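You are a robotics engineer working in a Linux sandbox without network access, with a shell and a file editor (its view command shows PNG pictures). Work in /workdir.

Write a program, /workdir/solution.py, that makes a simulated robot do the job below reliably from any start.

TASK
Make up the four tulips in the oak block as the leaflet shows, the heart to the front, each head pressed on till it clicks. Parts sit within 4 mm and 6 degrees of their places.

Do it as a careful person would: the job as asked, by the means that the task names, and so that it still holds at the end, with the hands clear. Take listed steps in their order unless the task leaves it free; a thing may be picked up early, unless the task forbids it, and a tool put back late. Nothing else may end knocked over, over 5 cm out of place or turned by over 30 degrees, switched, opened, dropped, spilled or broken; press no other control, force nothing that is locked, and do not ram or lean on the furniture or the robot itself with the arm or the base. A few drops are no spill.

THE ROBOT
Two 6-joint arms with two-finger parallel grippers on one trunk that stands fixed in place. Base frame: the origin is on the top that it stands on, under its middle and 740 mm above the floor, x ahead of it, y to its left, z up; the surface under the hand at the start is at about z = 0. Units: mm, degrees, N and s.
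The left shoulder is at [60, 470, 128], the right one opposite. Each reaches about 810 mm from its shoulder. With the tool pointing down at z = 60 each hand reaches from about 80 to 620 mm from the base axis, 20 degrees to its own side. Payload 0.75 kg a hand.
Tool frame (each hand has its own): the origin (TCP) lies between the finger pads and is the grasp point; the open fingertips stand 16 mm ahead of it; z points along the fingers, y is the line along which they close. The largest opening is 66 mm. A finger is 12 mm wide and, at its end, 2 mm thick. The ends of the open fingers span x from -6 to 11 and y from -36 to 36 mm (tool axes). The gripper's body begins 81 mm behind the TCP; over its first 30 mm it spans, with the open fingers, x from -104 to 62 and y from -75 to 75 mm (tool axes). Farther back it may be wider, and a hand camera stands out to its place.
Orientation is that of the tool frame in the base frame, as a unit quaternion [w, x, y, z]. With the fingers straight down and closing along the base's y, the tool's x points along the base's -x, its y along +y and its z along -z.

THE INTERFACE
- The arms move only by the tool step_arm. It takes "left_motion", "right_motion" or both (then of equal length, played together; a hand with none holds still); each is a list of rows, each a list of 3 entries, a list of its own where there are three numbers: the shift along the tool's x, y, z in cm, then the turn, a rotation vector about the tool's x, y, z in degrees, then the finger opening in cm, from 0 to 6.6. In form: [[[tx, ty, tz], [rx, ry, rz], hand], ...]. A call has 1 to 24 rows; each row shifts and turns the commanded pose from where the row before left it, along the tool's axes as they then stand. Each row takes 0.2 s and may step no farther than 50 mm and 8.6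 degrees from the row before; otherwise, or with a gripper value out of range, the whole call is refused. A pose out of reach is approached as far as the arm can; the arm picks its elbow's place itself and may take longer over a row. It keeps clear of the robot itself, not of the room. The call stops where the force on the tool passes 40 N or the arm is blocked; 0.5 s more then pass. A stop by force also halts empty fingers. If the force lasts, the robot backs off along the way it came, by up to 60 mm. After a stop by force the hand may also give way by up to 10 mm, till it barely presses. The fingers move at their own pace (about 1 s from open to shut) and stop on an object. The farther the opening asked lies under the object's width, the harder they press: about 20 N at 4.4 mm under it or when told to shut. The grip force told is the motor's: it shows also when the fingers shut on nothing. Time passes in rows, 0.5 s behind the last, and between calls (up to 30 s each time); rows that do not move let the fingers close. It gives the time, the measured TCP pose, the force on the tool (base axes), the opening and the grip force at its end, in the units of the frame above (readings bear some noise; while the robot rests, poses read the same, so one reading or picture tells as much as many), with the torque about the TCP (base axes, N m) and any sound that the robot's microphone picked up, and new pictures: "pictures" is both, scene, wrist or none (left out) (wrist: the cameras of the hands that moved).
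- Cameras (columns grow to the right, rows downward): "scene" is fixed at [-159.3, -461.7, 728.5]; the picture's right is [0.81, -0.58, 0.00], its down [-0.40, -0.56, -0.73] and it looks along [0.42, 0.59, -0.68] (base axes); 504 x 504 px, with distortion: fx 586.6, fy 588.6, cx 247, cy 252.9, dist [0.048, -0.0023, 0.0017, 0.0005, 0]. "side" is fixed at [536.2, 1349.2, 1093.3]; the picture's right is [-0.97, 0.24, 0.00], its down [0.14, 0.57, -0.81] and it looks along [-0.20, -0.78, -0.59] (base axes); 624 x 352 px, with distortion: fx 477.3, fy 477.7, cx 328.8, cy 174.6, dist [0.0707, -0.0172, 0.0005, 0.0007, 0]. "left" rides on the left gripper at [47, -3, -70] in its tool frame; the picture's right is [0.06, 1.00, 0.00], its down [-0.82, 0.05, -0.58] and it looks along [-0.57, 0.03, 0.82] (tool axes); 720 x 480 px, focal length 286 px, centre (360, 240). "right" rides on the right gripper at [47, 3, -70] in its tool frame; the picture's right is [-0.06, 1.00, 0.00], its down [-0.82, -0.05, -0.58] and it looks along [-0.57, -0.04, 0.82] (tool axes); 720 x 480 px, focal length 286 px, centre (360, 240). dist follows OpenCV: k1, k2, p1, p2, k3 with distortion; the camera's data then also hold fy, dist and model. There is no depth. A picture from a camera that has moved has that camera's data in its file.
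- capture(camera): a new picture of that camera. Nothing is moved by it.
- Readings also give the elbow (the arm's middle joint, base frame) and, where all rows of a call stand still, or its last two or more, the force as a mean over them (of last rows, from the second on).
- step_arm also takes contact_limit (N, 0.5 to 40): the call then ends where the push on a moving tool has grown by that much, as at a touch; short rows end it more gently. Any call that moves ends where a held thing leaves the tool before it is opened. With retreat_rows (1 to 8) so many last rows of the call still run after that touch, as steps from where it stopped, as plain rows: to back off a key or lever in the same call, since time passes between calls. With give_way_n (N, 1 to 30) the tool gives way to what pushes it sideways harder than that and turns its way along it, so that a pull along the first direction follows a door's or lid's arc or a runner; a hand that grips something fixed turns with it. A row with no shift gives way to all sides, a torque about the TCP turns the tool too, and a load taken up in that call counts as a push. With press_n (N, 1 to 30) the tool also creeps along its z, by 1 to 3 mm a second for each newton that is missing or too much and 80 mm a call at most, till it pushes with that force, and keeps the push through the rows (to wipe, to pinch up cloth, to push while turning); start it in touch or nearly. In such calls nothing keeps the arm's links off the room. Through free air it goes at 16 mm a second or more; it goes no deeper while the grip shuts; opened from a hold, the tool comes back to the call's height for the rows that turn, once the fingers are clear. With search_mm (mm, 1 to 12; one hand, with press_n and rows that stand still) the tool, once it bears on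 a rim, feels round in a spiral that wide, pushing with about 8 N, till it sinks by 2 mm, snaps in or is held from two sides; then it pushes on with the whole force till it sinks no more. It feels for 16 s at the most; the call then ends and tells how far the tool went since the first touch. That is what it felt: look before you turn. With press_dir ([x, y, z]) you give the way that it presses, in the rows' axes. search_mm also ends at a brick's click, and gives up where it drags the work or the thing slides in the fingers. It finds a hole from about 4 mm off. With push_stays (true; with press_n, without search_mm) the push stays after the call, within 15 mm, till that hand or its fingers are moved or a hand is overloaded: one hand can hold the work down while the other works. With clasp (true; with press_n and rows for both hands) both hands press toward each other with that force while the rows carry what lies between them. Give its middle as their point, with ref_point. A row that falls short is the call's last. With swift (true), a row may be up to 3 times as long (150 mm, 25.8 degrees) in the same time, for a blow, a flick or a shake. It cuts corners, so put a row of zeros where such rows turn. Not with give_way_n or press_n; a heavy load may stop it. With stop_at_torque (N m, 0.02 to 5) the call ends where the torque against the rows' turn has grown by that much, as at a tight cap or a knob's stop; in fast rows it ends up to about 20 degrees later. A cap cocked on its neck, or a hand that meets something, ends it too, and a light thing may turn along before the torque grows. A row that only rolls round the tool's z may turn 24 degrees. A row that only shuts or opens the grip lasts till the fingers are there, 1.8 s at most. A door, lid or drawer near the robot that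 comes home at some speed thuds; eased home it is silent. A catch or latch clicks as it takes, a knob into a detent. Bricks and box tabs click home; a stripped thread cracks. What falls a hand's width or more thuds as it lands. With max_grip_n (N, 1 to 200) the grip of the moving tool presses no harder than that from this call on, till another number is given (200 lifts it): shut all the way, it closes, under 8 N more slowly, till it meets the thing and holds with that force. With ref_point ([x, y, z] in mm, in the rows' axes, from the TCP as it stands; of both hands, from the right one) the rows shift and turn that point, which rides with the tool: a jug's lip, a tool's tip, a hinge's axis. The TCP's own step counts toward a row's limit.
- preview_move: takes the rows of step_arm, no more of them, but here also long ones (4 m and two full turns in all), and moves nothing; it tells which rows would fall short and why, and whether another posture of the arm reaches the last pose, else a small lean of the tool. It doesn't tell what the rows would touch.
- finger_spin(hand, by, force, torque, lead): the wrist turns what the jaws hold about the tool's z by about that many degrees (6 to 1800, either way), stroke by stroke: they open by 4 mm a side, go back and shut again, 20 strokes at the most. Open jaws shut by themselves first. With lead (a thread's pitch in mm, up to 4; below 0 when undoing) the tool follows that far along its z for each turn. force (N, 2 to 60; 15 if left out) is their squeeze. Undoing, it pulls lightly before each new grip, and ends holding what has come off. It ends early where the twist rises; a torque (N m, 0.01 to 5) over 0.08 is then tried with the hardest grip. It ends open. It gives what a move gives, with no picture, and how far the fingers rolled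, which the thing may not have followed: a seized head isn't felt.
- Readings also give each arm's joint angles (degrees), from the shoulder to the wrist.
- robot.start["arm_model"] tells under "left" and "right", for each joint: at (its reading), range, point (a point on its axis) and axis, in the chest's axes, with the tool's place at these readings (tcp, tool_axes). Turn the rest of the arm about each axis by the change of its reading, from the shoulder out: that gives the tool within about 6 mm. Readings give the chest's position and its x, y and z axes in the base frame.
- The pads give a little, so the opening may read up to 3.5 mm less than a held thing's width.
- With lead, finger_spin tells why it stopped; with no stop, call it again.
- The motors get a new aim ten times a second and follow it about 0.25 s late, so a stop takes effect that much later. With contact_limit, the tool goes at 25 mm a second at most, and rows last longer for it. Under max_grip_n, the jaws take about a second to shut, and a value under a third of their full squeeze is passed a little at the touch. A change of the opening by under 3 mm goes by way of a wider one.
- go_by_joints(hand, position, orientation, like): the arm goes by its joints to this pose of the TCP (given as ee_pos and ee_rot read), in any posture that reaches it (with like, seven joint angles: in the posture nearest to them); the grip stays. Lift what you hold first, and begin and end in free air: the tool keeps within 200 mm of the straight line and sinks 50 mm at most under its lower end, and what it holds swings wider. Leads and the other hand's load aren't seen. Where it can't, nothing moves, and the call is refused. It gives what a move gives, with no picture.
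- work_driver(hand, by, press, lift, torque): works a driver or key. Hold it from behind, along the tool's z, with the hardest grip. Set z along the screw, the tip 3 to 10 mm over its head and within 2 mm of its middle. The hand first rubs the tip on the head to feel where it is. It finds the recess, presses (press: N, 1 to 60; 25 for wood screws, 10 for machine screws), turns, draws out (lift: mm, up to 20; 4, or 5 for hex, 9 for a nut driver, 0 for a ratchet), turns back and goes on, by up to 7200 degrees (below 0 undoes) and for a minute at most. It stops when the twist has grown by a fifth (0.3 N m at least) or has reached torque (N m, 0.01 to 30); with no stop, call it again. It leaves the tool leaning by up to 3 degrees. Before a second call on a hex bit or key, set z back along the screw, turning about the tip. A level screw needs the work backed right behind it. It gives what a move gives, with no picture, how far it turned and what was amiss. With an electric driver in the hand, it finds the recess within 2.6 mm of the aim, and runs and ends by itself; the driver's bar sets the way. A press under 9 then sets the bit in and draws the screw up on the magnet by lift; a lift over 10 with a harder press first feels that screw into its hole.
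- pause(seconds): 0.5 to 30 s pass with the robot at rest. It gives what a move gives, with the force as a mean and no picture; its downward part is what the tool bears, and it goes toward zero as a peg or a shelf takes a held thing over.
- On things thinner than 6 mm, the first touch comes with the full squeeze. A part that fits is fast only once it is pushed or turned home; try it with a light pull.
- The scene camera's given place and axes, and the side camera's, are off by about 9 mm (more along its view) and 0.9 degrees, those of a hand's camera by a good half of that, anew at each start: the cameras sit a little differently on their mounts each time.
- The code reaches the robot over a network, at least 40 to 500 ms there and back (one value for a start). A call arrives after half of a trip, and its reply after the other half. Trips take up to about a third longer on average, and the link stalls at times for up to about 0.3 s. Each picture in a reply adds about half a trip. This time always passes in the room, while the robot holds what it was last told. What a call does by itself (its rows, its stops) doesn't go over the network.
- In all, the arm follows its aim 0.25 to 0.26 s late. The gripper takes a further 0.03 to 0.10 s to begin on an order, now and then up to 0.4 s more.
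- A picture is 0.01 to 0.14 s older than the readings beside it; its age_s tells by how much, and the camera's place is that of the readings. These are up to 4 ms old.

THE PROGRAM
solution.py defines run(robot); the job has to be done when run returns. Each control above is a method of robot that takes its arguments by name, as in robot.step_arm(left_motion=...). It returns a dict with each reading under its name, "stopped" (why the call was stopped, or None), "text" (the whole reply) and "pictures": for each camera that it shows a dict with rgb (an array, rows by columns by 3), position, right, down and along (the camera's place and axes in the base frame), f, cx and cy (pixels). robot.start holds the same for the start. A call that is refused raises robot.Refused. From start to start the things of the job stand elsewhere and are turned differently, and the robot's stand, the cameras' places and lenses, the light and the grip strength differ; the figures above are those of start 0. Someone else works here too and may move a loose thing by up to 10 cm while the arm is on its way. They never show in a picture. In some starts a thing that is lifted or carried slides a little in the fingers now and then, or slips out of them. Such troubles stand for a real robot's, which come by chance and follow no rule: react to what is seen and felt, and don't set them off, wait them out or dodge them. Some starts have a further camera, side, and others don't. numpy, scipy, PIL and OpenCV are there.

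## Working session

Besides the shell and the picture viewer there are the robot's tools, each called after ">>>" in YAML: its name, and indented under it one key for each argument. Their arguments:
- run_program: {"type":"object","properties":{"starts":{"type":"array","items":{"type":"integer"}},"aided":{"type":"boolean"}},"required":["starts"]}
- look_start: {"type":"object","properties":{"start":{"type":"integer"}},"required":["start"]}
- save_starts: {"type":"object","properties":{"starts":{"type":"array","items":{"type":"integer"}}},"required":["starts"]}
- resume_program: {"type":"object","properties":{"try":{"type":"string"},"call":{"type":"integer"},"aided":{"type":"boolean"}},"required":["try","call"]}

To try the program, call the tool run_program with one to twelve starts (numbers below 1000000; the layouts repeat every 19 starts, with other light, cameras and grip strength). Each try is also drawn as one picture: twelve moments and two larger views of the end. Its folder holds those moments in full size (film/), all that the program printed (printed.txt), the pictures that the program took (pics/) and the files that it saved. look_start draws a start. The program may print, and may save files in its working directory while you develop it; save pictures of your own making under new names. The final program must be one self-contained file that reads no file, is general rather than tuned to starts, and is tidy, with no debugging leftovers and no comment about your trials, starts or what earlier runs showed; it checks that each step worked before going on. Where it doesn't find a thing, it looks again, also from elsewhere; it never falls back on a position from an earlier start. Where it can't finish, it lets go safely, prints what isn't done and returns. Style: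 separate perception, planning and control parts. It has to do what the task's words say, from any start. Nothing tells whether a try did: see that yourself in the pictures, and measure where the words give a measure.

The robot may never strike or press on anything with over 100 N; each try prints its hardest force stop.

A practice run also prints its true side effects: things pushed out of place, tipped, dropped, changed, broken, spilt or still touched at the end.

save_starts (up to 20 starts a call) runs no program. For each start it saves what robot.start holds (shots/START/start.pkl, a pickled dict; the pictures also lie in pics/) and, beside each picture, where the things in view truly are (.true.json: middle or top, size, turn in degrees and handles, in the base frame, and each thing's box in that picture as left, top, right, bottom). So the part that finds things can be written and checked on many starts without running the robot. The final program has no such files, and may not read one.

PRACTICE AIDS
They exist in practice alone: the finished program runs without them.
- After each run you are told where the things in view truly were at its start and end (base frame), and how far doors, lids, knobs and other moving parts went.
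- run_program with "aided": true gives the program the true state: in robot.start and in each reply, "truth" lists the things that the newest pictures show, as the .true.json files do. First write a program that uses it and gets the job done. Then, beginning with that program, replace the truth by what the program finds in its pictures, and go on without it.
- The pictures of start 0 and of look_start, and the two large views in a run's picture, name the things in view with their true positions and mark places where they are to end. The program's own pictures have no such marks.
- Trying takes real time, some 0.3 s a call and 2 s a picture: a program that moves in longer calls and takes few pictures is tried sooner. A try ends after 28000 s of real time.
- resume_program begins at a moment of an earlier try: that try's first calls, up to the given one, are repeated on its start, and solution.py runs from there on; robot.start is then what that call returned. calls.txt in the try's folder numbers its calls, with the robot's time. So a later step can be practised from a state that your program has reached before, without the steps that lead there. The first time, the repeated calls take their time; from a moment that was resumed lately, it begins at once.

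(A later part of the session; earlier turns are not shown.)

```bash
            fit = fit_part(views, head, head.pose, [2, 2, 0.01, 4, 4, 3], (9, 5, 3, 2))
            excess = fit.pose[2, 3] - self.top_of(number)[2, 3] + PIN_LENGTH
            note("head", number, fit.support, excess, fit.pose)
            if len(views) >= 2 and fit.support > 0.3:
                table.put(head, fit.pose)
                if excess < 2.0:
                    return
                self.hands.push_home(head, 0.0)
                raise Trouble(f"the {head.name} sat too high")
        self.unfit(head)

    def steps(self):
        """The leaflet's steps in their order, then a last look at what the later ones may have upset."""
        yield "looking over the table", self.table.survey
        yield "turning the block", self.turn_block
        for number in (0, 1, 2, 3):
            yield f"stem {number + 1}", self.insert_stem, number
        for number in (0, 3, 1, 2):
            yield f"leaf {number + 1}", self.thread_leaf, number
        for number in (0, 1, 3, 2):
            yield f"the {HEAD_COLOURS[number]} head", self.press_head, number
        for number in (0, 1, 2, 3):
            yield f"the last check of leaf {number + 1}", self.thread_leaf, number

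    def clear_hands(self):
        for arm in self.rig.arms:
            for move in [self.hands.put_back] * arm.holds + [self.rig.park]:
                try:
                    move(arm)
                except Trouble as trouble:
                    print(f"The {arm.side} hand could not be cleared: {trouble}")


def run(robot):
    job = Job(robot)
    steps = list(job.steps())
    for k, (name, step, *arguments) in enumerate(steps):
        try:
            job.persist(step, *arguments)
            job.done = k + 1
            checkpoint(job, name)
        except Trouble as trouble:
            print(f"Stopped because {trouble}. Not done: {', '.join(name for name, *_ in steps[k:])}.")
            break
    else:
        print("The four tulips are made up.")
    job.clear_hands()
''')
s=open('w/s4_control.py').read()
s=s.replace("self.part, self.held = None, None","self.part, self.held, self.source = None, None, None")
open('w/s4_control.py','w').write(s)
s=open('w/s3_planning.py').read()
s=s.replace('''        self.gap, self.pitches = functools.cache(self.gap), functools.cache(self.pitches)
''','''        self.gap, self.pitches = functools.cache(self.gap), functools.cache(self.pitches)
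        self.least = min(6.0, self.gap(self.first) - 1.0)
        x, y = np.rint((BLOCK_PLACE - block[:2, 3]) / self.STEPS[:2]).astype(int)
        places = [(x + i, y + j, 0) for i in range(-3, 8) for j in range(-6, 12)]
        self.goal = min((cell for cell in places if self.gap(cell) > self.least), key=self.unfitness, default=places[0])
''')
a=s.index("        least = min(6.0, self.gap(self.first) - 1.0)\n        middle"); b=s.index("        def still_to_go")
s=s[:a]+"        goal = self.goal\n\n"+s[b:]
s=s.replace("self.gap(cell) < least or not","self.gap(cell) < self.least or not")
open('w/s3_planning.py','w').write(s)
s=open('w/dev.py').read()
s=s.replace("STEM_NAMES =",'''def tell_leaf(hole):
    for t in Spy.last.get('truth') or []:
        if t['name'] == 'tulip leaf' and length(np.array(t['centre'][:2]) - hole[:2, 3]) < 22: note('truth leaf', t['centre'], 'dir', wrap(t['yaw'] + 90), 'tilt', t['tilt'])
def go_on(job):
    steps = list(job.steps())
    for k, (name, step, *arguments) in list(enumerate(steps))[job.done:]:
        try: job.persist(step, *arguments); job.done = k + 1; checkpoint(job, name)
        except Trouble as trouble: print('Stopped', name, trouble); break
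    job.clear_hands()
STEM_NAMES =''')
open('w/dev.py','w').write(s)
EOF
./build.sh; cat > tmp/t27.py <<'EOF'
# block planner offline, with the truth of the saved starts
exec(open('tmp/lib.py').read())
class Fake: pass
def true_job(st):
    f=Fake(); f.start=pickle.load(open(f'shots/{st}/start.pkl','rb')); job=Job(f); T=job.table; T.scene.drop('unseen'); th={}
    for g in glob.glob(f'shots/{st}/pics/*.true.json'):
        j=json.load(open(g)); j=j if isinstance(j,list) else j.get('things',j)
        for t in j: th[t['name'],round(t['centre'][0]/5),round(t['centre'][1]/5)]=t
    by=lambda n:[t for k,t in th.items() if k[0]==n]
    b=by('oak block')[0]; T.put_block(flat_frame(*b['centre'][:2],b['yaw']))
    for s,nm in zip(T.stems,('short','longest','long','shortest')):
        for t in by(nm+' stem'): T.put(s,frame(turn_onto(Z,heading(t['yaw']+90)),t['centre'])@frame(origin=-Z*s.size/2))
    for t in by('stem rest'):
        rest=flat_frame(*t['centre'][:2],t['yaw']+90); T.scene.put_box('rest',rest,(45,75,6))
        for side in(1,-1): T.scene.put_box(f"rail {side}", rest @ frame(origin=X * REST_RAILS * side), (4.5, 75, REST_TOP), rim=True)
    for t in by('peg board'): T.scene.put_box('board',flat_frame(*t['centre'][:2],t['yaw']+90),(*BOARD_HALF,BOARD_TOP),rim=True)
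    for h in T.heads:
        for t in by(h.colour+' tulip head'): T.put(h,frame(origin=(*t['centre'][:2],10)))
    for l,t in zip(T.leaves,by('tulip leaf')):
        if t['centre'][2]>45: T.put(l,flat_frame(*t['centre'][:2],t['yaw']+90,10)@frame(origin=-X*11.5))
    for t in by('leaflet')[:1]:
        lf=flat_frame(*t['centre'][:2],t['yaw']+90)@frame(origin=-X*96.5)
        T.scene.put_box("leaflet", lf @ frame(turn(Y * LEAFLET_LEAN)) @ frame(origin=(70, 0, LEAFLET_HEIGHT / 2)), (73, LEAFLET_HALF + 5, LEAFLET_HEIGHT / 2 + 5), rim=True)
    return job
if __name__=='__main__':
  for st in range(19):
    job=true_job(st); rig=job.rig; T=job.table; t0=time.time()
    P=BlockPlanner([rig.space(a,0.0,ignore=['block'],other=NO_BALLS) for a in rig.arms],rig.scene.obstacles(['block','table']),T.block)
    try: way=P.search()
    except Trouble as e: print(st,e,time.time()-t0); continue
    G=[(h,[c for c,_ in g]) for h,g in itertools.groupby(way,key=lambda s:s[1])]
    print(st,T.block[:2,3],round(bearing(T.block[:3,0])),'gap %.0f'%P.gap(P.first),'->',P.pose(way[-1][0])[:2,3],'goal',way[-1][0]==P.goal,'gap %.0f min %.0f'%(P.gap(way[-1][0]),min(P.gap(c) for c,_ in way)),[(tuple(h),len(c),sorted({p for x in c for p in P.pitches(x,h)})) for h,c in G],'%.1fs'%(time.time()-t0))
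EOF
python3 tmp/t27.py
```

```text
0 [258.  71.] 62 gap 61 -> [294.  23.] goal True gap 18 min 18 [((1, None), 9, [-24, 0]), ((-1, None), 13, [-24, -12, 0, 10, 20])] 2.4s
1 there is no room to turn the block 0.08893632888793945
2 [358.  13.] -71 gap 45 -> [310.   1.] goal True gap 38 min 32 [((-1, None), 5, [0])] 0.1s
3 [382.  86.] 114 gap 20 -> [310.  26.] goal True gap 16 min 15 [((1, None), 10, [-12, 0, 10, 20]), ((-1, None), 13, [-12, 0])] 1.6s
4 [290.  61.] -81 gap 59 -> [326.  13.] goal False gap 14 min 14 [((-1, None), 5, [-12, 0])] 20.7s
5 [363.  60.] -105 gap 67 -> [315.  12.] goal True gap 19 min 19 [((-1, None), 5, [0])] 0.2s
6 [311.  37.] 25 gap 70 -> [311.   1.] goal True gap 25 min 22 [((1, 'right'), 6, [0, 10, 20]), ((-1, None), 11, [-12, 0])] 2.7s
7 there is no room to turn the block 0.10777425765991211
8 [273. -43.] 13 gap 53 -> [381.   5.] goal True gap 15 min 6 [((-1, 'left'), 17, [0, 10])] 2.2s
9 [399.  71.] -104 gap -22 -> [291.  23.] goal True gap 14 min -22 [((-1, 'left'), 10, [0, 10, 20])] 0.2s
10 [286. 116.] -124 gap 18 -> [274.  80.] goal True gap 13 min 13 [((-1, None), 6, [0])] 0.2s
11 [312.  71.] -178 gap 36 -> [444.  35.] goal False gap 17 min 12 [((-1, 'right'), 21, [0, 10])] 42.0s
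12 [309.   5.] -100 gap 75 -> [309.   5.] goal True gap 71 min 71 [((-1, None), 2, [0])] 0.1s
13 [269. -37.] -168 gap 71 -> [317.  -1.] goal True gap 63 min 40 [((-1, None), 11, [-12, 0])] 0.2s
14 [295.  50.] 138 gap 24 -> [307.  14.] goal True gap 17 min 16 [((1, 'left'), 7, [0, 10, 20]), ((-1, None), 13, [-24, 0, 20, 30])] 5.1s
15 [248.  70.] -50 gap 32 -> [380.  22.] goal True gap 16 min 7 [((-1, None), 12, [-24, -12, 0])] 0.3s
16 there is no room to turn the block 0.09854388236999512
17 [293. 120.] 52 gap 45 -> [305.  60.] goal True gap 17 min 16 [((1, 'right'), 10, [0]), ((-1, None), 11, [-12, 0, 10])] 2.5s
18 [287. 112.] 173 gap 68 -> [323. 112.] goal True gap 17 min 15 [((-1, 'right'), 14, [-12, 0, 10])] 0.2s
```

```bash
cd /workdir; ls; ls w tmp runs; wc -l w/*.py; cat build.sh
```

```text
__pycache__
build.sh
pics
runs
shots
solution.py
src
start0
tmp
tools_m.py
w
runs:
002_start14
003_start0
004_start0
005_start0
006_start12
006_start13
006_start2
006_start6
007_start0
008_start0
009_start1
010_start0
010_start10
010_start11
010_start12
010_start2
010_start3
010_start4
010_start5
010_start6
010_start7
010_start8
010_start9
011_start12
011_start2
011_start4
011_start5
011_start9
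012_start2
012_start5
013_start5
014_start5
015_start12
015_start2
015_start4
015_start5
015_start9
016_start4
017_start4

tmp:
a.png
a1.py
a2.py
a3.py
a4.py
a5.py
a6.py
a7.py
a8.py
b.png
blockfit.py
cal.pkl
common.py
fing.py
fing2.py
follow.pkl
h.txt
lay.pkl
lay.py
lay2.pkl
leafshape.py
lib.py
t1.py
t10.py
t11.py
t12.py
t13.py
t14.py
t15.py
t16.py
t17.py
t18.py
t19.py
t2.py
t20.py
t21.py
t22.py
t23.py
t24.py
t25.py
t26.py
t27.py
t3.py
t4.py
t5.py
t6.py
t7.py
t8.py
t9.py

w:
dev.py
s0_geometry.py
s1_camera.py
s2_parts.py
s3_planning.py
s4_control.py
s5_job.py
s6_job.py
x_collect.py
x_hyst.py
x_leaf.py
x_stem.py
    70 w/dev.py
   350 w/s0_geometry.py
   318 w/s1_camera.py
   496 w/s2_parts.py
   419 w/s3_planning.py
   235 w/s4_control.py
   187 w/s5_job.py
   498 w/s6_job.py
    31 w/x_collect.py
    16 w/x_hyst.py
    12 w/x_leaf.py
    12 w/x_stem.py
  2644 total
#!/bin/sh
# usage: build.sh [experiment file]
cd /workdir/w; cat s[0-9]*.py $1 dev.py > ../solution.py; python3 -m py_compile ../solution.py
```

```bash
cd /workdir; cat w/s0_geometry.py
```

```text
"""Make up four tulips in the oak block with a two-armed robot.

The file has five parts: geometry, perception, planning, control and the job itself.
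Lengths are in mm, angles in degrees; a pose is a 4 x 4 matrix in the robot's base frame.
"""
import functools
import heapq
import itertools
import math
from collections import namedtuple

import cv2
import numpy as np
from scipy.ndimage import map_coordinates
from scipy.spatial import ConvexHull
from scipy.spatial.transform import Rotation

cv2.setNumThreads(1)

# =============================================================================================
# Geometry: the parts, the leaflet's design and the robot
# =============================================================================================

# The block's frame: x to the right and y to the back as seen from the heart, z up from the table.
BLOCK_HALF = np.array([110.0, 40.0])
BLOCK_TOP, HOLE_DEPTH = 44.0, 32.0
HOLES = np.array([[x, 0.0, BLOCK_TOP] for x in (-81, -27, 27, 81)])
HEART = np.array([0.0, -25.0, BLOCK_TOP])
HEART_TO_FRONT = -90.0

# The leaflet's design, hole by hole from the left.
STEM_LENGTHS = (161.0, 211.0, 186.0, 136.0)
LEAF_DIRECTIONS = (125.0, 240.0, 300.0, 55.0)
HEAD_COLOURS = ("pink", "white", "yellow", "red")

X, Y, Z = np.eye(3)


class Trouble(Exception):
    """A step did not work out."""


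def unit(vector):
    vector = np.asarray(vector, float)
    return vector / (np.linalg.norm(vector, axis=-1, keepdims=True) + 1e-12)


def length(vector):
    return np.linalg.norm(vector, axis=-1)


def wrap(angle):
    return (angle + 180.0) % 360.0 - 180.0


def heading(angle):
    return np.array([math.cos(math.radians(angle)), math.sin(math.radians(angle)), 0.0])


def bearing(vector):
    return math.degrees(math.atan2(vector[1], vector[0]))


def angle_between(a, b):
    return math.degrees(math.acos(np.clip(unit(a) @ unit(b), -1.0, 1.0)))


def turn(vector):
    """The rotation matrix of a rotation vector."""
    return cv2.Rodrigues(np.radians(np.asarray(vector, float)))[0]


def turn_vector(matrix):
    return np.degrees(cv2.Rodrigues(np.ascontiguousarray(matrix[:3, :3]))[0].ravel())


def turn_onto(a, b):
    """The smallest rotation that takes direction a to direction b."""
    return turn(unit(np.cross(a, b)) * angle_between(a, b))


def frame(axes=None, origin=(0.0, 0.0, 0.0)):
    pose = np.eye(4)
    if axes is not None:
        pose[:3, :3] = axes
    pose[:3, 3] = origin
    return pose


def flat_frame(x, y, yaw, z=0.0):
    return frame(turn(Z * yaw), (x, y, z))


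def screw(six):
    return frame(turn(six[:3]), six[3:6])


def inverse(pose):
    return frame(pose[:3, :3].T, -pose[:3, 3] @ pose[:3, :3])


def place(pose, points):
    return np.asarray(points, float) @ pose[:3, :3].T + pose[:3, 3]


def shifted(pose, shift):
    return frame(pose[:3, :3], pose[:3, 3] + shift)


def between(a, b, share):
    """The pose that lies the given share of the way from a to b."""
    axes = a[:3, :3] @ turn(turn_vector(a[:3, :3].T @ b[:3, :3]) * share)
    return frame(axes, a[:3, 3] + (b[:3, 3] - a[:3, 3]) * share)


def along(a, b, spacing):
    return np.linspace(a, b, int(length(np.subtract(b, a)) / spacing) + 2)


def hand_axes(azimuth, pitch, roll=0.0):
    """Tool axes with the fingers raised by pitch from straight down, toward the azimuth."""
    return turn(Z * azimuth) @ turn(Y * (180.0 - pitch)) @ turn(Z * roll)


def solve(misfit, start, spread, robust=True, rounds=4):
    """Least squares with a prior of the given spread around zero; returns values and misfit."""
    values, spread = np.array(start, float), np.asarray(spread, float)
    for _ in range(rounds):
        errors = misfit(values)
        slopes = np.array([(misfit(values + step) - errors) / 1e-3 for step in np.diag(spread * 1e-3)]).T
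        step = np.zeros(len(values))
        for _ in range(4 if robust else 1):
            weights = 1.0 / (1.0 + (errors + slopes @ step) ** 2 / 4.0) if robust else np.ones(len(errors))
            weighted = slopes.T * weights
            step = -np.linalg.solve(weighted @ slopes + np.eye(len(values)), weighted @ errors + values / spread)
        values += step * spread
    return values, misfit(values)


def box_corners(xs, ys, zs):
    return np.array(list(itertools.product(xs, ys, zs)), float)


def lathe(*profile):
    """A round solid about the z axis, from pairs of height and radius."""
    return np.array([heading(angle) * radius + Z * height for height, radius in profile for angle in range(0, 360, 15)])


def balls(points, radius):
    points = np.atleast_2d(points)
    return np.c_[points, np.broadcast_to(radius, len(points))]


def place_balls(pose, some):
    return np.c_[place(pose, some[:, :3]), some[:, 3]]


def rectangle(half_x, half_y, height=0.0):
    return np.array([(x * half_x, y * half_y, height) for x, y in ((1, 1), (-1, 1), (-1, -1), (1, -1))], float)


def rim_of(corners, spacing):
    """Points along the sides of a polygon, and the direction of the side at each."""
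    sides = [(along(a, b, spacing)[1:-1], unit(b - a)) for a, b in zip(corners, np.roll(corners, -1, 0))]
    return (np.vstack([points for points, _ in sides]),
            np.vstack([np.tile(direction, (len(points), 1)) for points, direction in sides]))


NO_BALLS = np.zeros((0, 4))

# The peg board and the stems' rest, with x along the rows of pegs and along the stems.
BOARD_HALF, BOARD_TOP, PEG_TOP = (125.0, 62.0), 10.0, 26.0
PEGS = box_corners((-99, -33, 33, 99), (-33, 33), [BOARD_TOP])
REST_HALF, REST_PLATE, REST_RAILS, REST_STEMS, REST_TOP = (45.0, 75.0), 6.0, 40.0, 21.0, 23.0
# The leaflet leans back from its foot, toward +x.
LEAFLET_HALF, LEAFLET_HEIGHT, LEAFLET_DEPTH, LEAFLET_LEAN = 210.0, 297.0, 193.0, 27.0

# A leaf stands on the origin and leans toward +x. Its blade: height, then x and y of rim, rib and rim.
COLLAR_RADIUS, COLLAR_HEIGHT = 6.8, 18.0
BLADE = np.array([[10, 6.0, -3.4, 7.4, -0.2, 6.3, 3.8], [19, 6.6, -5.0, 9.0, -0.2, 6.3, 5.1],
                  [28, 7.2, -7.7, 10.7, -0.2, 6.9, 7.6], [39, 8.2, -10.1, 13.2, -0.2, 8.8, 9.2],
                  [50, 11.9, -11.6, 16.6, -0.3, 11.0, 10.0], [60, 17.7, -11.8, 20.6, -0.4, 12.9, 9.5],
                  [69, 22.3, -10.5, 24.4, -0.5, 16.9, 8.2], [76, 26.0, -7.0, 27.4, -0.5, 23.1, 5.3],
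                  [82, 29.8, -0.6, 29.9, -0.5, 29.8, -0.4]])
BLADE_SECTIONS = np.array([[(*row[k:k + 2], row[0]) for k in (1, 3, 5)] for row in BLADE])
LEAF_SOLIDS = [lathe((0, 6.6), (1, COLLAR_RADIUS), (15.6, COLLAR_RADIUS), (COLLAR_HEIGHT, 5.7))] + [
    np.vstack(pair) for pair in zip(BLADE_SECTIONS, BLADE_SECTIONS[1:])]

STEM_RADIUS, PIN_RADIUS, PIN_LENGTH = 3.0, 2.15, 6.0
HEAD_RADIUS, SOCKET_RADIUS, SOCKET_HEIGHT = 17.0, 5.5, 7.0


class Part:
    """A loose part. Its frame has the origin in the middle of its foot and z along its axis.

    solids make up its outline, probes are balls that touch that outline from within, and bulk is
    balls that hold all of it. width is what the fingers span. Its pose is None while it is in a
    hand or nobody knows where it is.
    """

    def __init__(self, name, colour, width, solids, probes, bulk):
        self.name, self.colour, self.width = name, colour, width
        self.solids, self.probes, self.bulk = solids, probes, bulk
        self.pose = None
        self.last_seen = np.array([300.0, 0.0, 0.0])
        self.fitted = False


class Stem(Part):
    def __init__(self, size):
        self.size, self.shoulder = size, size - PIN_LENGTH
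        solid = lathe((0, 2.4), (0.8, STEM_RADIUS), (self.shoulder, STEM_RADIUS))
        super().__init__(f"{size:.0f} mm stem", "green", 2 * STEM_RADIUS, [solid],
                         balls(along(Z * 3, Z * (self.shoulder - 3), 9), STEM_RADIUS),
                         balls(along(Z * 2, Z * (size - 2), 5), 3.5))


class Leaf(Part):
    def __init__(self, number):
        collar = balls([Z * 6.5, Z * 11.5], COLLAR_RADIUS)
        rims = BLADE_SECTIONS[2:, ::2].reshape(-1, 3)
        blade = np.vstack([BLADE_SECTIONS[1:], (BLADE_SECTIONS[1:-1] + BLADE_SECTIONS[2:]) / 2]).reshape(-1, 3)
        super().__init__(f"leaf {number}", "green", 2 * COLLAR_RADIUS, LEAF_SOLIDS,
                         np.vstack([collar] * 3 + [balls(rims, 0.0)]),
                         np.vstack([collar + (0, 0, 0, 0.7), balls(blade, 1.5)]))


class Head(Part):
    def __init__(self, colour):
        socket = lathe((0, SOCKET_RADIUS), (SOCKET_HEIGHT, SOCKET_RADIUS))
        bulb = lathe((6, 6), (8, 11), (14, 15), (23, HEAD_RADIUS), (34, HEAD_RADIUS), (46, 14.5), (56, 10))
        probes = np.array([(0, 0, 4, 4), (0, 0, 22, 16), (0, 0, 29, HEAD_RADIUS), (0, 0, 43, 13.5)], float)
        super().__init__(f"{colour} head", colour, 2 * HEAD_RADIUS, [socket, bulb], probes, probes + (0, 0, 0, 1.5))


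# The hand as convex solids in the tool frame. A finger is given for the +y side, shut.
FINGER_SOLIDS = (
    np.vstack([box_corners((-2.5, 8), (0, 2), [16]), box_corners((-19, 20), (3, 21), [-36])]),
    np.vstack([box_corners((-19, 24), (3, 42), [-36]), box_corners((-30, 30), (6, 42), [-81])]),
)
BODY_SOLIDS = (
    box_corners((-35, 35), (-75, 75), (-81, -111)),
    np.vstack([box_corners([-104], (-24, 24), (-92, -112)), box_corners([-62], (-24, 24), [-81]),
               box_corners([-35], (-24, 24), (-81, -140)), box_corners([-85], (-24, 24), [-135])]),
    box_corners((35, 63), (-18, 18), (-62, -111)),
    box_corners((-36, 36), (-42, 42), (-111, -205)),
)
FINGER_EDGES = np.array([[[8.3, 1.6, 15.8], [14.0, 14.3, -12.7]],
                         [[4.7, 0.0, 15.9], [-0.9, -0.1, 15.8]],
                         [[-1.6, -0.1, 15.7], [-16.6, 4.1, -25.2]]])
WIDE_OPEN = 66.0
PAD_MIDDLE = 2.7


def hand_solids(opening):
    fingers = [(solid + Y * opening / 2) * (1, side, 1) for side in (1, -1) for solid in FINGER_SOLIDS]
    return fingers + list(BODY_SOLIDS)


class ArmModel:
    """One arm's kinematics, with what calibration has learnt about its joints and its camera.

    "Read" joint angles are those of the motors; "true" ones say where the links really are.
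    """

    UPPER, KINK, FORE, HAND = math.hypot(300.0, 59.55), math.atan2(59.55, 300.0), 300.0, 199.7
    # The wrist stays bent one way: the controller loses track of an arm whose wrist is straight.
    LOW = np.array([-168.0, -98.0, 27.0, -164.0, 21.0, -164.0])
    HIGH = np.array([168.0, 64.0, 168.0, 164.0, 118.0, 164.0])
    # Plans keep within those limits; corrections may use this much more.
    SPARE = np.array([2.0, 5.0, 10.0, 8.0, 10.0, 8.0])
    # Joint offsets, sag under gravity, the base's shift, the camera's turn and shift.
    ERROR_SPREAD = np.r_[[1.0] * 3, [2.2] * 3, 0.2, 0.2, 0.5, 0.5, [1.0] * 3, [0.4] * 3, [4.0] * 3]

    def __init__(self, side, start):
        self.side = side
        self.mirror = -1.0 if side == "left" else 1.0
        told = start["arm_model"][side]
        self.shoulder = np.array(told["point"][1]) + np.round(start["chest position"])
        self.start_joints = np.delete(told["at"], 2)
        picture = start["pictures"][side]
        u, _, v = np.linalg.svd(np.column_stack([picture[axis] for axis in ("right", "down", "along")]))
        self.told_mount = inverse(self.chain(self.start_joints)[0]) @ frame(u @ v, picture["position"])
        self.errors = np.zeros(len(self.ERROR_SPREAD))

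    def chain(self, joints):
        """The tool's pose and, for each joint, a point on its axis and that axis."""
        spin = self.mirror * Z
        waist = turn(spin * joints[0])
        elbow = self.shoulder + waist @ turn(Y * joints[1]) @ (59.55, 0.0, 300.0)
        forearm = waist @ turn(Y * (joints[1] + joints[2]))
        wrist = elbow + forearm[:, 2] * self.FORE
        rolled = forearm @ turn(spin * joints[3])
        tool = rolled @ turn(Y * joints[4]) @ turn(spin * joints[5])
        points = np.array([self.shoulder, self.shoulder, elbow, wrist, wrist, wrist])
        axes = np.array([spin, waist[:, 1], waist[:, 1], forearm @ spin, rolled[:, 1], tool @ spin])
        return frame(tool, wrist + tool[:, 2] * self.HAND), points, axes

    def rates(self, joints, point=(0.0, 0.0, 0.0)):
        """How far a point of the tool frame moves for one degree of each joint (3 x 6)."""
        tool, points, axes = self.chain(joints)
        return np.radians(np.cross(axes, place(tool, point) - points)).T

    def loads(self, joints):
        """The torques of gravity on the joints, in N m."""
        tool, points, axes = self.chain(joints)
        hand = np.cross(axes[1:5], place(tool, (-15.0, 0.0, -130.0)) - points[1:5])[:, 2] * 0.008
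        forearm = np.cross(axes[1:3], (points[2] + points[3]) / 2 - points[1:3])[:, 2] * 0.009
        return np.r_[0.0, hand[:2] + forearm, hand[2:], 0.0]

    def joint_errors(self, joints):
        return self.errors[:6] - self.loads(joints) * np.r_[0.0, self.errors[6:10], 0.0]

    @property
    def mount(self):
        """The camera's true pose in the tool frame."""
        return self.told_mount @ screw(self.errors[13:19])

    def true_joints(self, read):
        return read + self.joint_errors(read)

    def read_joints(self, true):
        return true - self.joint_errors(true - self.errors[:6])

    def tool(self, true):
        return shifted(self.chain(true)[0], self.errors[10:13])

    def reach(self, tool, spare=0.0):
        """The true joint angles that put the tool at this pose, or None."""
        wrist = tool[:3, 3] - tool[:3, 2] * self.HAND - self.shoulder - self.errors[10:13]
        cosine = (wrist @ wrist - self.UPPER ** 2 - self.FORE ** 2) / (2 * self.UPPER * self.FORE)
        if abs(cosine) > 1.0:
            return None
        bend = math.acos(cosine)
        waist = math.atan2(wrist[1], wrist[0])
        upper = (math.atan2(math.hypot(wrist[0], wrist[1]), wrist[2])
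                 - math.atan2(self.FORE * math.sin(bend), self.UPPER + self.FORE * cosine))
        rest = (turn(Z * math.degrees(waist)) @ turn(Y * math.degrees(upper + bend))).T @ tool[:3, :3]
        joints = np.degrees([self.mirror * waist, upper - self.KINK, bend + self.KINK,
                             self.mirror * math.atan2(rest[1, 2], rest[0, 2]),
                             math.acos(np.clip(rest[2, 2], -1.0, 1.0)),
                             self.mirror * math.atan2(rest[2, 1], -rest[2, 0])])
        return joints if (joints > self.LOW - spare).all() and (joints < self.HIGH + spare).all() else None

    def joints_in(self, reply):
        """The read joint angles of a reply, sharpened by its finer reading of the tool's place."""
        joints = np.delete(reply[self.side + "_joint angles"], 2)
        rates = self.rates(joints)
        gap = reply[self.side + "_ee_pos"] - self.chain(joints)[0][:3, 3]
        return joints + rates.T @ np.linalg.solve(rates @ rates.T + np.eye(3) * 20.0, gap)
```

```bash
cd /workdir; cat w/s3_planning.py
```

```text
# =============================================================================================
# Planning: clearances, postures and paths
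# =============================================================================================

class HandShape:
    """The hand at one opening: its solids' face planes, and points all over them."""

    def __init__(self, opening):
        solids = hand_solids(opening)
        # The body keeps a little more distance than the fingers.
        margins = [0.0] * 4 + [4.0] * len(BODY_SOLIDS)
        planes = [np.unique(ConvexHull(solid).equations.round(4), axis=0) - (0, 0, 0, margin)
                  for solid, margin in zip(solids, margins)]
        self.planes = np.vstack(planes)
        self.firsts = np.cumsum([0] + [len(p) for p in planes[:-1]])
        points = np.vstack([along(a, b, 30.0) for solid in solids for a, b in itertools.combinations(solid, 2)])
        inner = points[np.unique(np.round(points / 16), axis=0, return_index=True)[1]]
        points = np.vstack(solids + [inner])
        self.balls = balls(points, np.where(points[:, 2] < -60, 4.0, 0.0))

    def distances(self, points):
        """No more than the distances of points in the tool frame from the hand."""
        return np.maximum.reduceat(points @ self.planes[:, :3].T + self.planes[:, 3], self.firsts, 1).min(1)


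def link_balls(model, joints):
    _, (shoulder, _, elbow, wrist, _, _), _ = model.chain(joints)
    return np.vstack([balls(np.linspace(shoulder, elbow, 7)[2:], 48.0), balls(np.linspace(elbow, wrist, 9), 40.0)])


class Scene:
    """What the arms must keep clear of: boxes and groups of balls, by name."""

    def __init__(self):
        self.boxes, self.balls = {}, {}
        self.balls["trunk"] = np.vstack([balls(along((0, 0, 20), (0, 0, 70), 25), 68.0),
                                         balls(along((0, 0, 100), (0, 0, 700), 30), 40.0)])
        self.put_box("table", frame(origin=(300, 0, -50)), (1000, 1000, 50))
        for side in (1, -1):
            self.put_box(f"base {side}", frame(origin=(40, 470 * side, 0)), (105, 100, 70))

    def put_box(self, name, pose, half, rim=False):
        self.boxes[name] = pose, np.array(half, float)
        if rim:
            corners = rectangle(*half)
            self.balls[name] = balls(place(pose, np.vstack([corners, rim_of(corners, 10.0)[0]])), 0.0)

    def drop(self, name):
        self.boxes.pop(name, None)
        self.balls.pop(name, None)

    def obstacles(self, ignore=(), extra=NO_BALLS):
        boxes = [box for name, box in self.boxes.items() if name not in ignore]
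        groups = [group for name, group in self.balls.items() if name not in ignore]
        return Obstacles(boxes, np.vstack(groups + [extra]))


class Obstacles:
    def __init__(self, boxes, some_balls):
        self.balls = some_balls
        into = np.array([inverse(pose)[:3] for pose, _ in boxes]).reshape(-1, 4)
        self.axes, self.origins = into[:, :3].T, into[:, 3]
        self.halves = np.array([half for _, half in boxes]).ravel()

    def from_boxes(self, some):
        beyond = (np.abs(some[:, :3] @ self.axes + self.origins) - self.halves).reshape(len(some), -1, 3)
        outside = np.maximum(beyond, 0.0)
        distances = np.sqrt(np.einsum("ijk,ijk->ij", outside, outside)) + np.minimum(beyond.max(-1), 0.0)
        return distances.min(1, initial=1e3) - some[:, 3]

    def from_balls(self, some):
        a, b = some[:, :3], self.balls[:, :3]
        squares = (a * a).sum(1)[:, None] + (b * b).sum(1) - 2 * a @ b.T
        return (np.sqrt(np.maximum(squares, 0.0)) - self.balls[:, 3]).min(1, initial=1e3) - some[:, 3]

    def gaps(self, some):
        """How far each of these balls is from the nearest obstacle."""
        return np.minimum(self.from_boxes(some), self.from_balls(some))


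class Space:
    """The room that one arm has, with its hand at one opening and with what it carries."""

    LEVERS = np.radians([650.0, 650.0, 500.0, 230.0, 260.0, 130.0])

    def __init__(self, model, obstacles, opening, load=NO_BALLS):
        self.model, self.obstacles, self.load = model, obstacles, load
        self.hand = HandShape(opening)

    def clearance(self, joints):
        tool, obstacles = self.model.tool(joints), self.obstacles
        hand = (self.hand.distances(place(inverse(tool), obstacles.balls[:, :3])) - obstacles.balls[:, 3]).min()
        links, load = link_balls(self.model, joints), place_balls(tool, self.load)
        least = min(hand, obstacles.from_boxes(place_balls(tool, self.hand.balls)).min(),
                    obstacles.gaps(np.vstack([links, load])).min())
        return min(least, Obstacles([], links[:9]).from_balls(load).min(initial=1e3))

    def room(self, poses, needed=-1e3):
        """The least clearance along these tool poses, or the first that is less than needed."""
        path, least = [self.model.reach(pose) for pose in poses], 1e3
        if any(joints is None for joints in path):
            return -1e3
        for joints in path:
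            least = min(least, self.clearance(joints))
            if least < needed:
                break
        return least

    def sweep(self, a, b, margin):
        """Steps along the straight joint path, short ones near things; None unless it keeps margin(joints)."""
        span = max(np.abs(b - a) @ self.LEVERS, 1e-6)
        steps, share, clearance = [], 0.0, self.clearance(a)
        while share < 1.0:
            share = min(1.0, share + np.clip(2.0 * clearance, 10.0, 110.0) / span)
            steps.append(a + (b - a) * share)
            clearance = self.clearance(steps[-1])
            if clearance < margin(steps[-1]):
                return None
        return steps

    def route(self, start, goal):
        """A free joint path, straight if it can be, else by way of random postures."""
        ends = [(joints, min(0.8 * room, room - 1.5)) for joints in (start, goal) for room in [self.clearance(joints)]]

        def margin(joints):
            """Near its ends the path may come as close to things as the ends do."""
            return min(20.0, *(room + growth * (np.abs(joints - end) @ self.LEVERS) for end, room in ends))

        random, growth = np.random.default_rng(0), 0.1
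        trees = [[start]], [[goal]]
        way = [start, goal] if self.sweep(start, goal, margin) else None
        for attempt in range(900):
            if way:
                break
            growth = 0.1 * 0.995 ** attempt
            share = random.choice([0.0, 0.5, 1.0, random.uniform()])
            lifted = self.model.reach(shifted(self.model.tool(start + (goal - start) * share),
                                              random.normal((-15, 0, 50), 25 + attempt / 7)))
            if lifted is None:
                continue
            via = np.clip(lifted + random.normal(0, attempt / 35, 6), self.model.LOW, self.model.HIGH)
            if self.clearance(via) < margin(via) + 5:
                continue
            joined = []
            for tree in trees:
                nearest = sorted(tree, key=lambda branch: np.abs(branch[-1] - via) @ self.LEVERS)[:2] + tree[:1]
                branch = next((branch for branch in nearest if self.sweep(branch[-1], via, margin)), None)
                if branch:
                    tree.append(branch + [via])
                    joined.append(branch)
            if len(joined) == 2:
                way = joined[0] + [via] + joined[1][::-1]
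        if not way:
            raise Trouble(f"the {self.model.side} arm has no free path")
        path = [start] + [step for a, b in zip(way, way[1:]) for step in self.sweep(a, b, lambda _: -1e3)]
        return path[1:-1] + [goal + (path[-2] - goal) * share for share in (0.4, 0.1, 0.0)]


def aim_camera(model, target, azimuth, pitch, distance, raised=12.0):
    """The tool pose from which the camera sees the target at this distance, raised over the fingers' direction."""
    axes = hand_axes(azimuth, pitch)
    sight = turn(-Y * raised) @ Z
    return frame(axes, target - axes @ (model.mount[:3, 3] + sight * distance))


def most_varied(features, count):
    """The numbers of as many rows as asked for that differ as much as they can."""
    chosen = [int(length(features - features.mean(0)).argmax())] if len(features) else []
    while len(chosen) < min(count, len(features)):
        chosen.append(int(length(features[:, None] - features[chosen]).min(1).argmax()))
    return chosen


def easy_views(space, target, pitches, distances, raised=12.0):
    """Tool poses for pictures of a place that are free and don't twist the wrist far, with their joints."""
    poses = [aim_camera(space.model, target, *way, raised) for way in itertools.product(range(-180, 180, 20), pitches, distances)]
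    reached = [(pose, space.model.reach(pose)) for pose in poses]
    return [(pose, joints) for pose, joints in reached if joints is not None and abs(joints[5]) < 125
            and abs(joints[3]) < 75 and joints[4] > 25 and space.clearance(joints) > 18]


def varied_views(space, target, count):
    """Tool poses for pictures of a place, in postures that differ as much as they can."""
    ways = easy_views(space, target, (-30, -15, 0, 15, 30, 45, 55), (200, 260))
    chosen = most_varied(np.array([joints * (1, 1, 1, 1, 1, 0.4) for _, joints in ways]).reshape(-1, 6), count)
    return [ways[k][0] for k in sorted(chosen, key=lambda k: -ways[k][1][5])]


def survey_views(space, target, distance, count, azimuth=None):
    """Tool poses for pictures of a place from different sides; with azimuth, the hand heads roughly that way."""
    for farther in (0, 50, 110):
        ways = easy_views(space, target, (-40, -30, -15, 0, 15), [distance + farther], 16.0)
        ways = [way for way in ways if azimuth is None or abs(wrap(bearing(-way[0][:3, 0]) - azimuth)) < 42]
        if len(ways) >= 3 * count:
            break
    chosen = most_varied(np.array([(pose @ space.model.mount)[:3, 3] for pose, _ in ways]).reshape(-1, 3), count)
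    return [ways[k][0] for k in sorted(chosen, key=lambda k: ways[k][1][5])]


def close_views(space, target, pitches, seen, row, count):
    """Tool poses for close pictures of a thing on the block, from sides where nothing in seen hides it."""
    ways = []
    for pose, _ in easy_views(space, target, pitches, (150, 185)):
        eye = (pose @ space.model.mount)[:3, 3]
        if abs(unit((eye - target) * (1, 1, 0)) @ row) < 0.95 and seen.gaps(balls(along(target, eye, 6.0)[3:], 5.0)).min() > 0:
            ways.append((pose, unit(eye - target) * (1.0, 1.0, 0.7)))
    return [ways[k][0] for k in most_varied(np.array([sight for _, sight in ways]).reshape(-1, 3), count)]


def sight_is_free(eye, point, obstacles, hand, tool):
    """Whether nothing but the last few millimetres round a point lies between it and a camera."""
    sight = along(point + unit(eye - point) * 9.0, eye, 4.0)
    return min(obstacles.gaps(balls(sight, 0.0)).min() - 2.0, hand.distances(place(inverse(tool), sight)).min() - 3.0) > 0


def watching_poses(space, point, elevation, holder, tool, seen, row, now):
    """Yields the poses, the best first, from which one hand's camera can watch the other work at a point.

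    The view should cross that of the holder's own camera, whose hand is at this tool pose. No things
    in seen may hide the point, and the view must not run along the row of stems.
    """
    own = bearing(point - (tool @ holder.model.mount)[:3, 3])
    options = []
    for azimuth, steeper, distance, raised in itertools.product(range(-180, 180, 8), (-8, 0, 10, 20), (150, 180, 215, 255), (12, 28)):
        crossing = abs(wrap(azimuth - own))
        pose = aim_camera(space.model, point, azimuth, 90 - elevation - steeper - raised, distance, raised)
        joints = space.model.reach(pose) if 40 < crossing < 140 and abs(heading(azimuth) @ row) < 0.955 else None
        if joints is not None:
            cost = abs(crossing - 98) / 25 + abs(steeper - 2) / 10 + distance / 40 + np.abs(joints - now).max() / 120
            options.append((cost + max(0.0, abs(joints[3]) - 90) / 30, pose, joints))
    hand, eyes = HandShape(holder.width), []
    for _, pose, joints in sorted(options, key=lambda option: option[0]):
        eye = (pose @ space.model.mount)[:3, 3]
        if (all(angle_between(eye - point, other - point) > 12 for other in eyes)
                and space.clearance(joints) > 12 and sight_is_free(eye, point, seen, hand, tool)):
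            eyes.append(eye)
            yield pose


# A way to hold a part: the pads meet its axis at a height, so deep in the hand's z. The fingers are
# pitched from its axis and head along spin; cost tells how little it suits the job.
Grasp = namedtuple("Grasp", "height pitch spin depth cost")


def hand_on(grasp):
    """The tool's pose in the part's frame."""
    return frame(hand_axes(grasp.spin, grasp.pitch), Z * grasp.height) @ frame(origin=(-PAD_MIDDLE, 0.0, -grasp.depth))


def grasps_for(part, spin_wanted=0.0):
    spins = range(-180, 180, 10)
    if isinstance(part, Stem):
        return [Grasp(h, p, s, d, abs(h - 34) / 12 + abs(p - 56) / 6 + abs(d - 8) / 5)
                for h, p, s, d in itertools.product(range(22, 39, 2), (52, 56, 61), spins, (8, 11, 13))]
    if isinstance(part, Head):
        return [Grasp(h, p, s, d, abs(h - 29) / 5 + abs(p - 42) / 12 + abs(d - 2) / 5)
                for h, p, s, d in itertools.product((26, 29, 32), (15, 25, 35, 42, 50, 60), spins, (2, 6))]
    return [Grasp(h, p, s, d, abs(h - 9) / 4 + abs(p - 58) / 14 + abs(d - 9) / 4 + abs(wrap(s - spin_wanted)) / 120)
            for h, p, s, d in itertools.product((7, 9, 11), (20, 30, 38, 45, 51, 58, 66, 80), spins, (9, 12))]


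def backed(tool, distance):
    return tool @ frame(origin=-Z * distance)


def best_grasp(space, part, grasps, suits):
    """The score and the grasp with the most room and the least cost among those that suit; or None."""
    options = []
    for grasp in grasps:
        tool = part.pose @ hand_on(grasp)
        joints = space.model.reach(tool) if tool[2, 2] < -0.45 and abs(tool[2, 1]) < 0.5 else None
        if joints is not None:
            options.append((grasp.cost + 3 * abs(tool[2, 1]) + max(0.0, abs(joints[3]) - 70) / 40, grasp, tool))
    best = None
    for cost, grasp, tool in sorted(options, key=lambda option: option[0]):
        needed = 0.5 if best is None else max(0.5, best[0] + cost)
        if needed >= 4.0:
            break
        poses = [backed(tool, distance) for distance in (0, 8, 16, 26, 38, 50)] + [shifted(tool, Z * z) for z in (22, 45)]
        room = min(4.0, space.room(poses, needed))
        if room > needed and suits(grasp):
            best = room - cost, grasp
    return best


# A place for a part: the frame of the hole's mouth or the pin's tip, how far below it the part's foot
# must get and should get, and the heading that the part should have (None where any will do).
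Seat = namedtuple("Seat", "pose least most heading")
# A way onto a seat: the tool's pose with the part's foot at the seat, and how much deeper it has room to go.
Way = namedtuple("Way", "cost tool depth")
HOVER, RETREAT = 14.0, 60.0


def ways_onto(space, seat, held):
    """Yields the ways in which the hand can put what it holds on a seat, let go and draw back."""

    def room(tool, depth):
        return space.room([backed(shifted(tool, -Z * depth), distance) for distance in (0, 20, 40, RETREAT)], 1.0)

    for spin in range(-180, 180, 6):
        tool = flat_frame(*seat.pose[:2, 3], spin, seat.pose[2, 3]) @ inverse(held)
        above = space.room([shifted(tool, Z * gap) for gap in (0.0, HOVER, 2 * HOVER)], 1.0)
        if above > 1.0 and room(tool, seat.least) > 1.0:
            depths = np.linspace(seat.least, seat.most, int((seat.most - seat.least) / 9) + 2)[1:]
            depth = max(itertools.takewhile(lambda depth: room(tool, depth) > 1.5, depths), default=seat.least)
            joints = space.model.reach(tool)
            cost = ((seat.most - depth) / 8 - min(above, room(tool, (seat.least + depth) / 2), 6.0)
                    + max(0.0, abs(joints[3]) - 80) / 30 + max(0.0, 40 - joints[2]) / 10 + max(0.0, 32 - joints[4]) / 8)
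            yield Way(cost + (0.0 if seat.heading is None else abs(wrap(spin - seat.heading)) / 50), tool, depth)


def collar_hand(foot, azimuth, pitch):
    """The tool pose that holds the collar of a leaf on its stem."""
    return shifted(hand_on(Grasp(9.5, pitch, azimuth, 12.0, 0.0)), foot)


def best_swing(space, foot, angle):
    """The cost, the pitch and the two azimuths of the best swing that turns a leaf by an angle, or part of it."""
    options, azimuths = [], np.arange(-120.0, 121.0, 4.0)
    for pitch in (54.0, 60.0, 65.0):
        free = [space.room([backed(collar_hand(foot, azimuth, pitch), distance) for distance in (0, 20, 40, RETREAT)], 2.0) > 2.0
                for azimuth in azimuths]
        for is_free, run in itertools.groupby(zip(free, azimuths), key=lambda pair: pair[0]):
            run = [azimuth for _, azimuth in run]
            if is_free and len(run) > 2:
                span, middle = run[-1] - run[0], (run[0] + run[-1]) / 2
                half = angle / math.ceil(abs(angle) / span) / 2
                options.append((abs(angle) / span + 20.0 / span, pitch, middle - half, middle + half))
    return min(options, default=None)


# The block is turned between the shut fingers of both hands. A hold tells at which end (+1 or -1 along
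# the block) the left hand is, and which hand, if any, is rolled by half a turn.
Hold = namedtuple("Hold", "left_end rolled")
BLOCK_PLACE = np.array([315.0, 5.0])


def end_hand(block, hold, side, pitch, gap=0.0):
    """The tool pose at which the back of a finger bears on the top edge of one end of the block."""
    end = hold.left_end if side == "left" else -hold.left_end
    axes = hand_axes(bearing(block[:3, 0] * hold.left_end) - 90.0, pitch, 180.0 if hold.rolled == side else 0.0)
    return frame(axes, place(block, (end * (BLOCK_HALF[0] + 9.0 + gap), 0.0, BLOCK_TOP))) @ frame(origin=(-PAD_MIDDLE, 0.0, 2.0))


class BlockPlanner:
    """Searches a grid of the block's poses for a way to bring it, heart to the front, where both arms can work."""

    STEPS = np.array([12.0, 12.0, 7.5])
    HOLDS = [Hold(end, rolled) for end in (1, -1) for rolled in (None, "left", "right")]

    def __init__(self, spaces, obstacles, block):
        self.spaces, self.obstacles, self.block = spaces, obstacles, block
        rim = np.vstack([rectangle(*BLOCK_HALF), rim_of(rectangle(*BLOCK_HALF), 10.0)[0]])
        self.rim = balls(np.vstack([rim + Z * 5, rim + Z * 30]), 0.0)
        self.first = 0, 0, round(wrap(bearing(block[:3, 0]) - HEART_TO_FRONT) / self.STEPS[2]) % 48
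        self.gap, self.pitches = functools.cache(self.gap), functools.cache(self.pitches)
        self.least = min(6.0, self.gap(self.first) - 1.0)
        x, y = np.rint((BLOCK_PLACE - block[:2, 3]) / self.STEPS[:2]).astype(int)
        places = [(x + i, y + j, 0) for i in range(-3, 8) for j in range(-6, 12)]
        self.goal = min((cell for cell in places if self.gap(cell) > self.least), key=self.unfitness, default=places[0])

    def pose(self, cell):
        return flat_frame(*(np.r_[self.block[:2, 3], HEART_TO_FRONT] + cell * self.STEPS))

    def gap(self, cell):
        return self.obstacles.gaps(place_balls(self.pose(cell), self.rim)).min()

    def pitches(self, cell, hold):
        """The least pitches at which the hands have room at the ends of the block, or None."""
        block, found = self.pose(cell), []
        if block[1, 0] * hold.left_end < -0.3:
            return None
        for space in self.spaces:
            found.append(next((pitch for pitch in (0, 10, 20, 30, -12, -24) if space.room(
                [end_hand(block, hold, space.model.side, pitch, gap) for gap in (0.0, 8.0)], 2.0) > 2.0), None))
            if found[-1] is None:
                return None
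        return found

    def unfitness(self, cell):
        """How ill a cell suits the rest of the job."""
        return length((self.pose(cell)[:2, 3] - BLOCK_PLACE) * (0.7, 1.0)) + 2.0 * max(0.0, 16.0 - self.gap(cell))

    def search(self):
        """The cells and holds from the block's pose to the best place that it can be brought to."""
        goal = self.goal

        def still_to_go(cell):
            return 1.6 * (12.0 * (abs(cell[0] - goal[0]) + abs(cell[1] - goal[1])) + 15.0 * min(cell[2], 48 - cell[2]))

        queue, done = [(0.0, 0.0, k, ((self.first, hold),)) for k, hold in enumerate(self.HOLDS)], {}
        numbers = itertools.count(len(queue))
        while queue and len(done) < 6000:
            _, cost, _, way = heapq.heappop(queue)
            cell, hold = way[-1]
            if way[-1] in done or self.gap(cell) < self.least or not self.pitches(cell, hold):
                continue
            done[way[-1]] = way
            if cell == goal:
                break
            cost += max(0.0, 20.0 - self.gap(cell)) + max(map(abs, self.pitches(cell, hold))) / 5
            moves = [((cell[0] + i, cell[1] + j, (cell[2] + k) % 48), hold, length(np.multiply((i, j, k), (12, 12, 15))))
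                     for i, j, k in itertools.product((-1, 0, 1), repeat=3)]
            for next_cell, next_hold, price in moves + [(cell, other, 120.0) for other in self.HOLDS]:
                if (next_cell, next_hold) not in done:
                    heapq.heappush(queue, (cost + price + still_to_go(next_cell), cost + price, next(numbers), way + ((next_cell, next_hold),)))
        ways = [way for (cell, _), way in done.items() if cell[2] == 0]
        if not ways:
            raise Trouble("there is no room to turn the block")
        return min(ways, key=lambda way: self.unfitness(way[-1][0]) + len(way) / 100)

    def first_stroke(self):
        """The first hold of the way, and the block's poses and the hands' pitches while it lasts."""
        way = self.search()
        hold = way[0][1]
        cells = [cell for cell, _ in itertools.takewhile(lambda step: step[1] == hold, way)]
        return hold, [(self.pose(cell), self.pitches(cell, hold)) for cell in cells]
```

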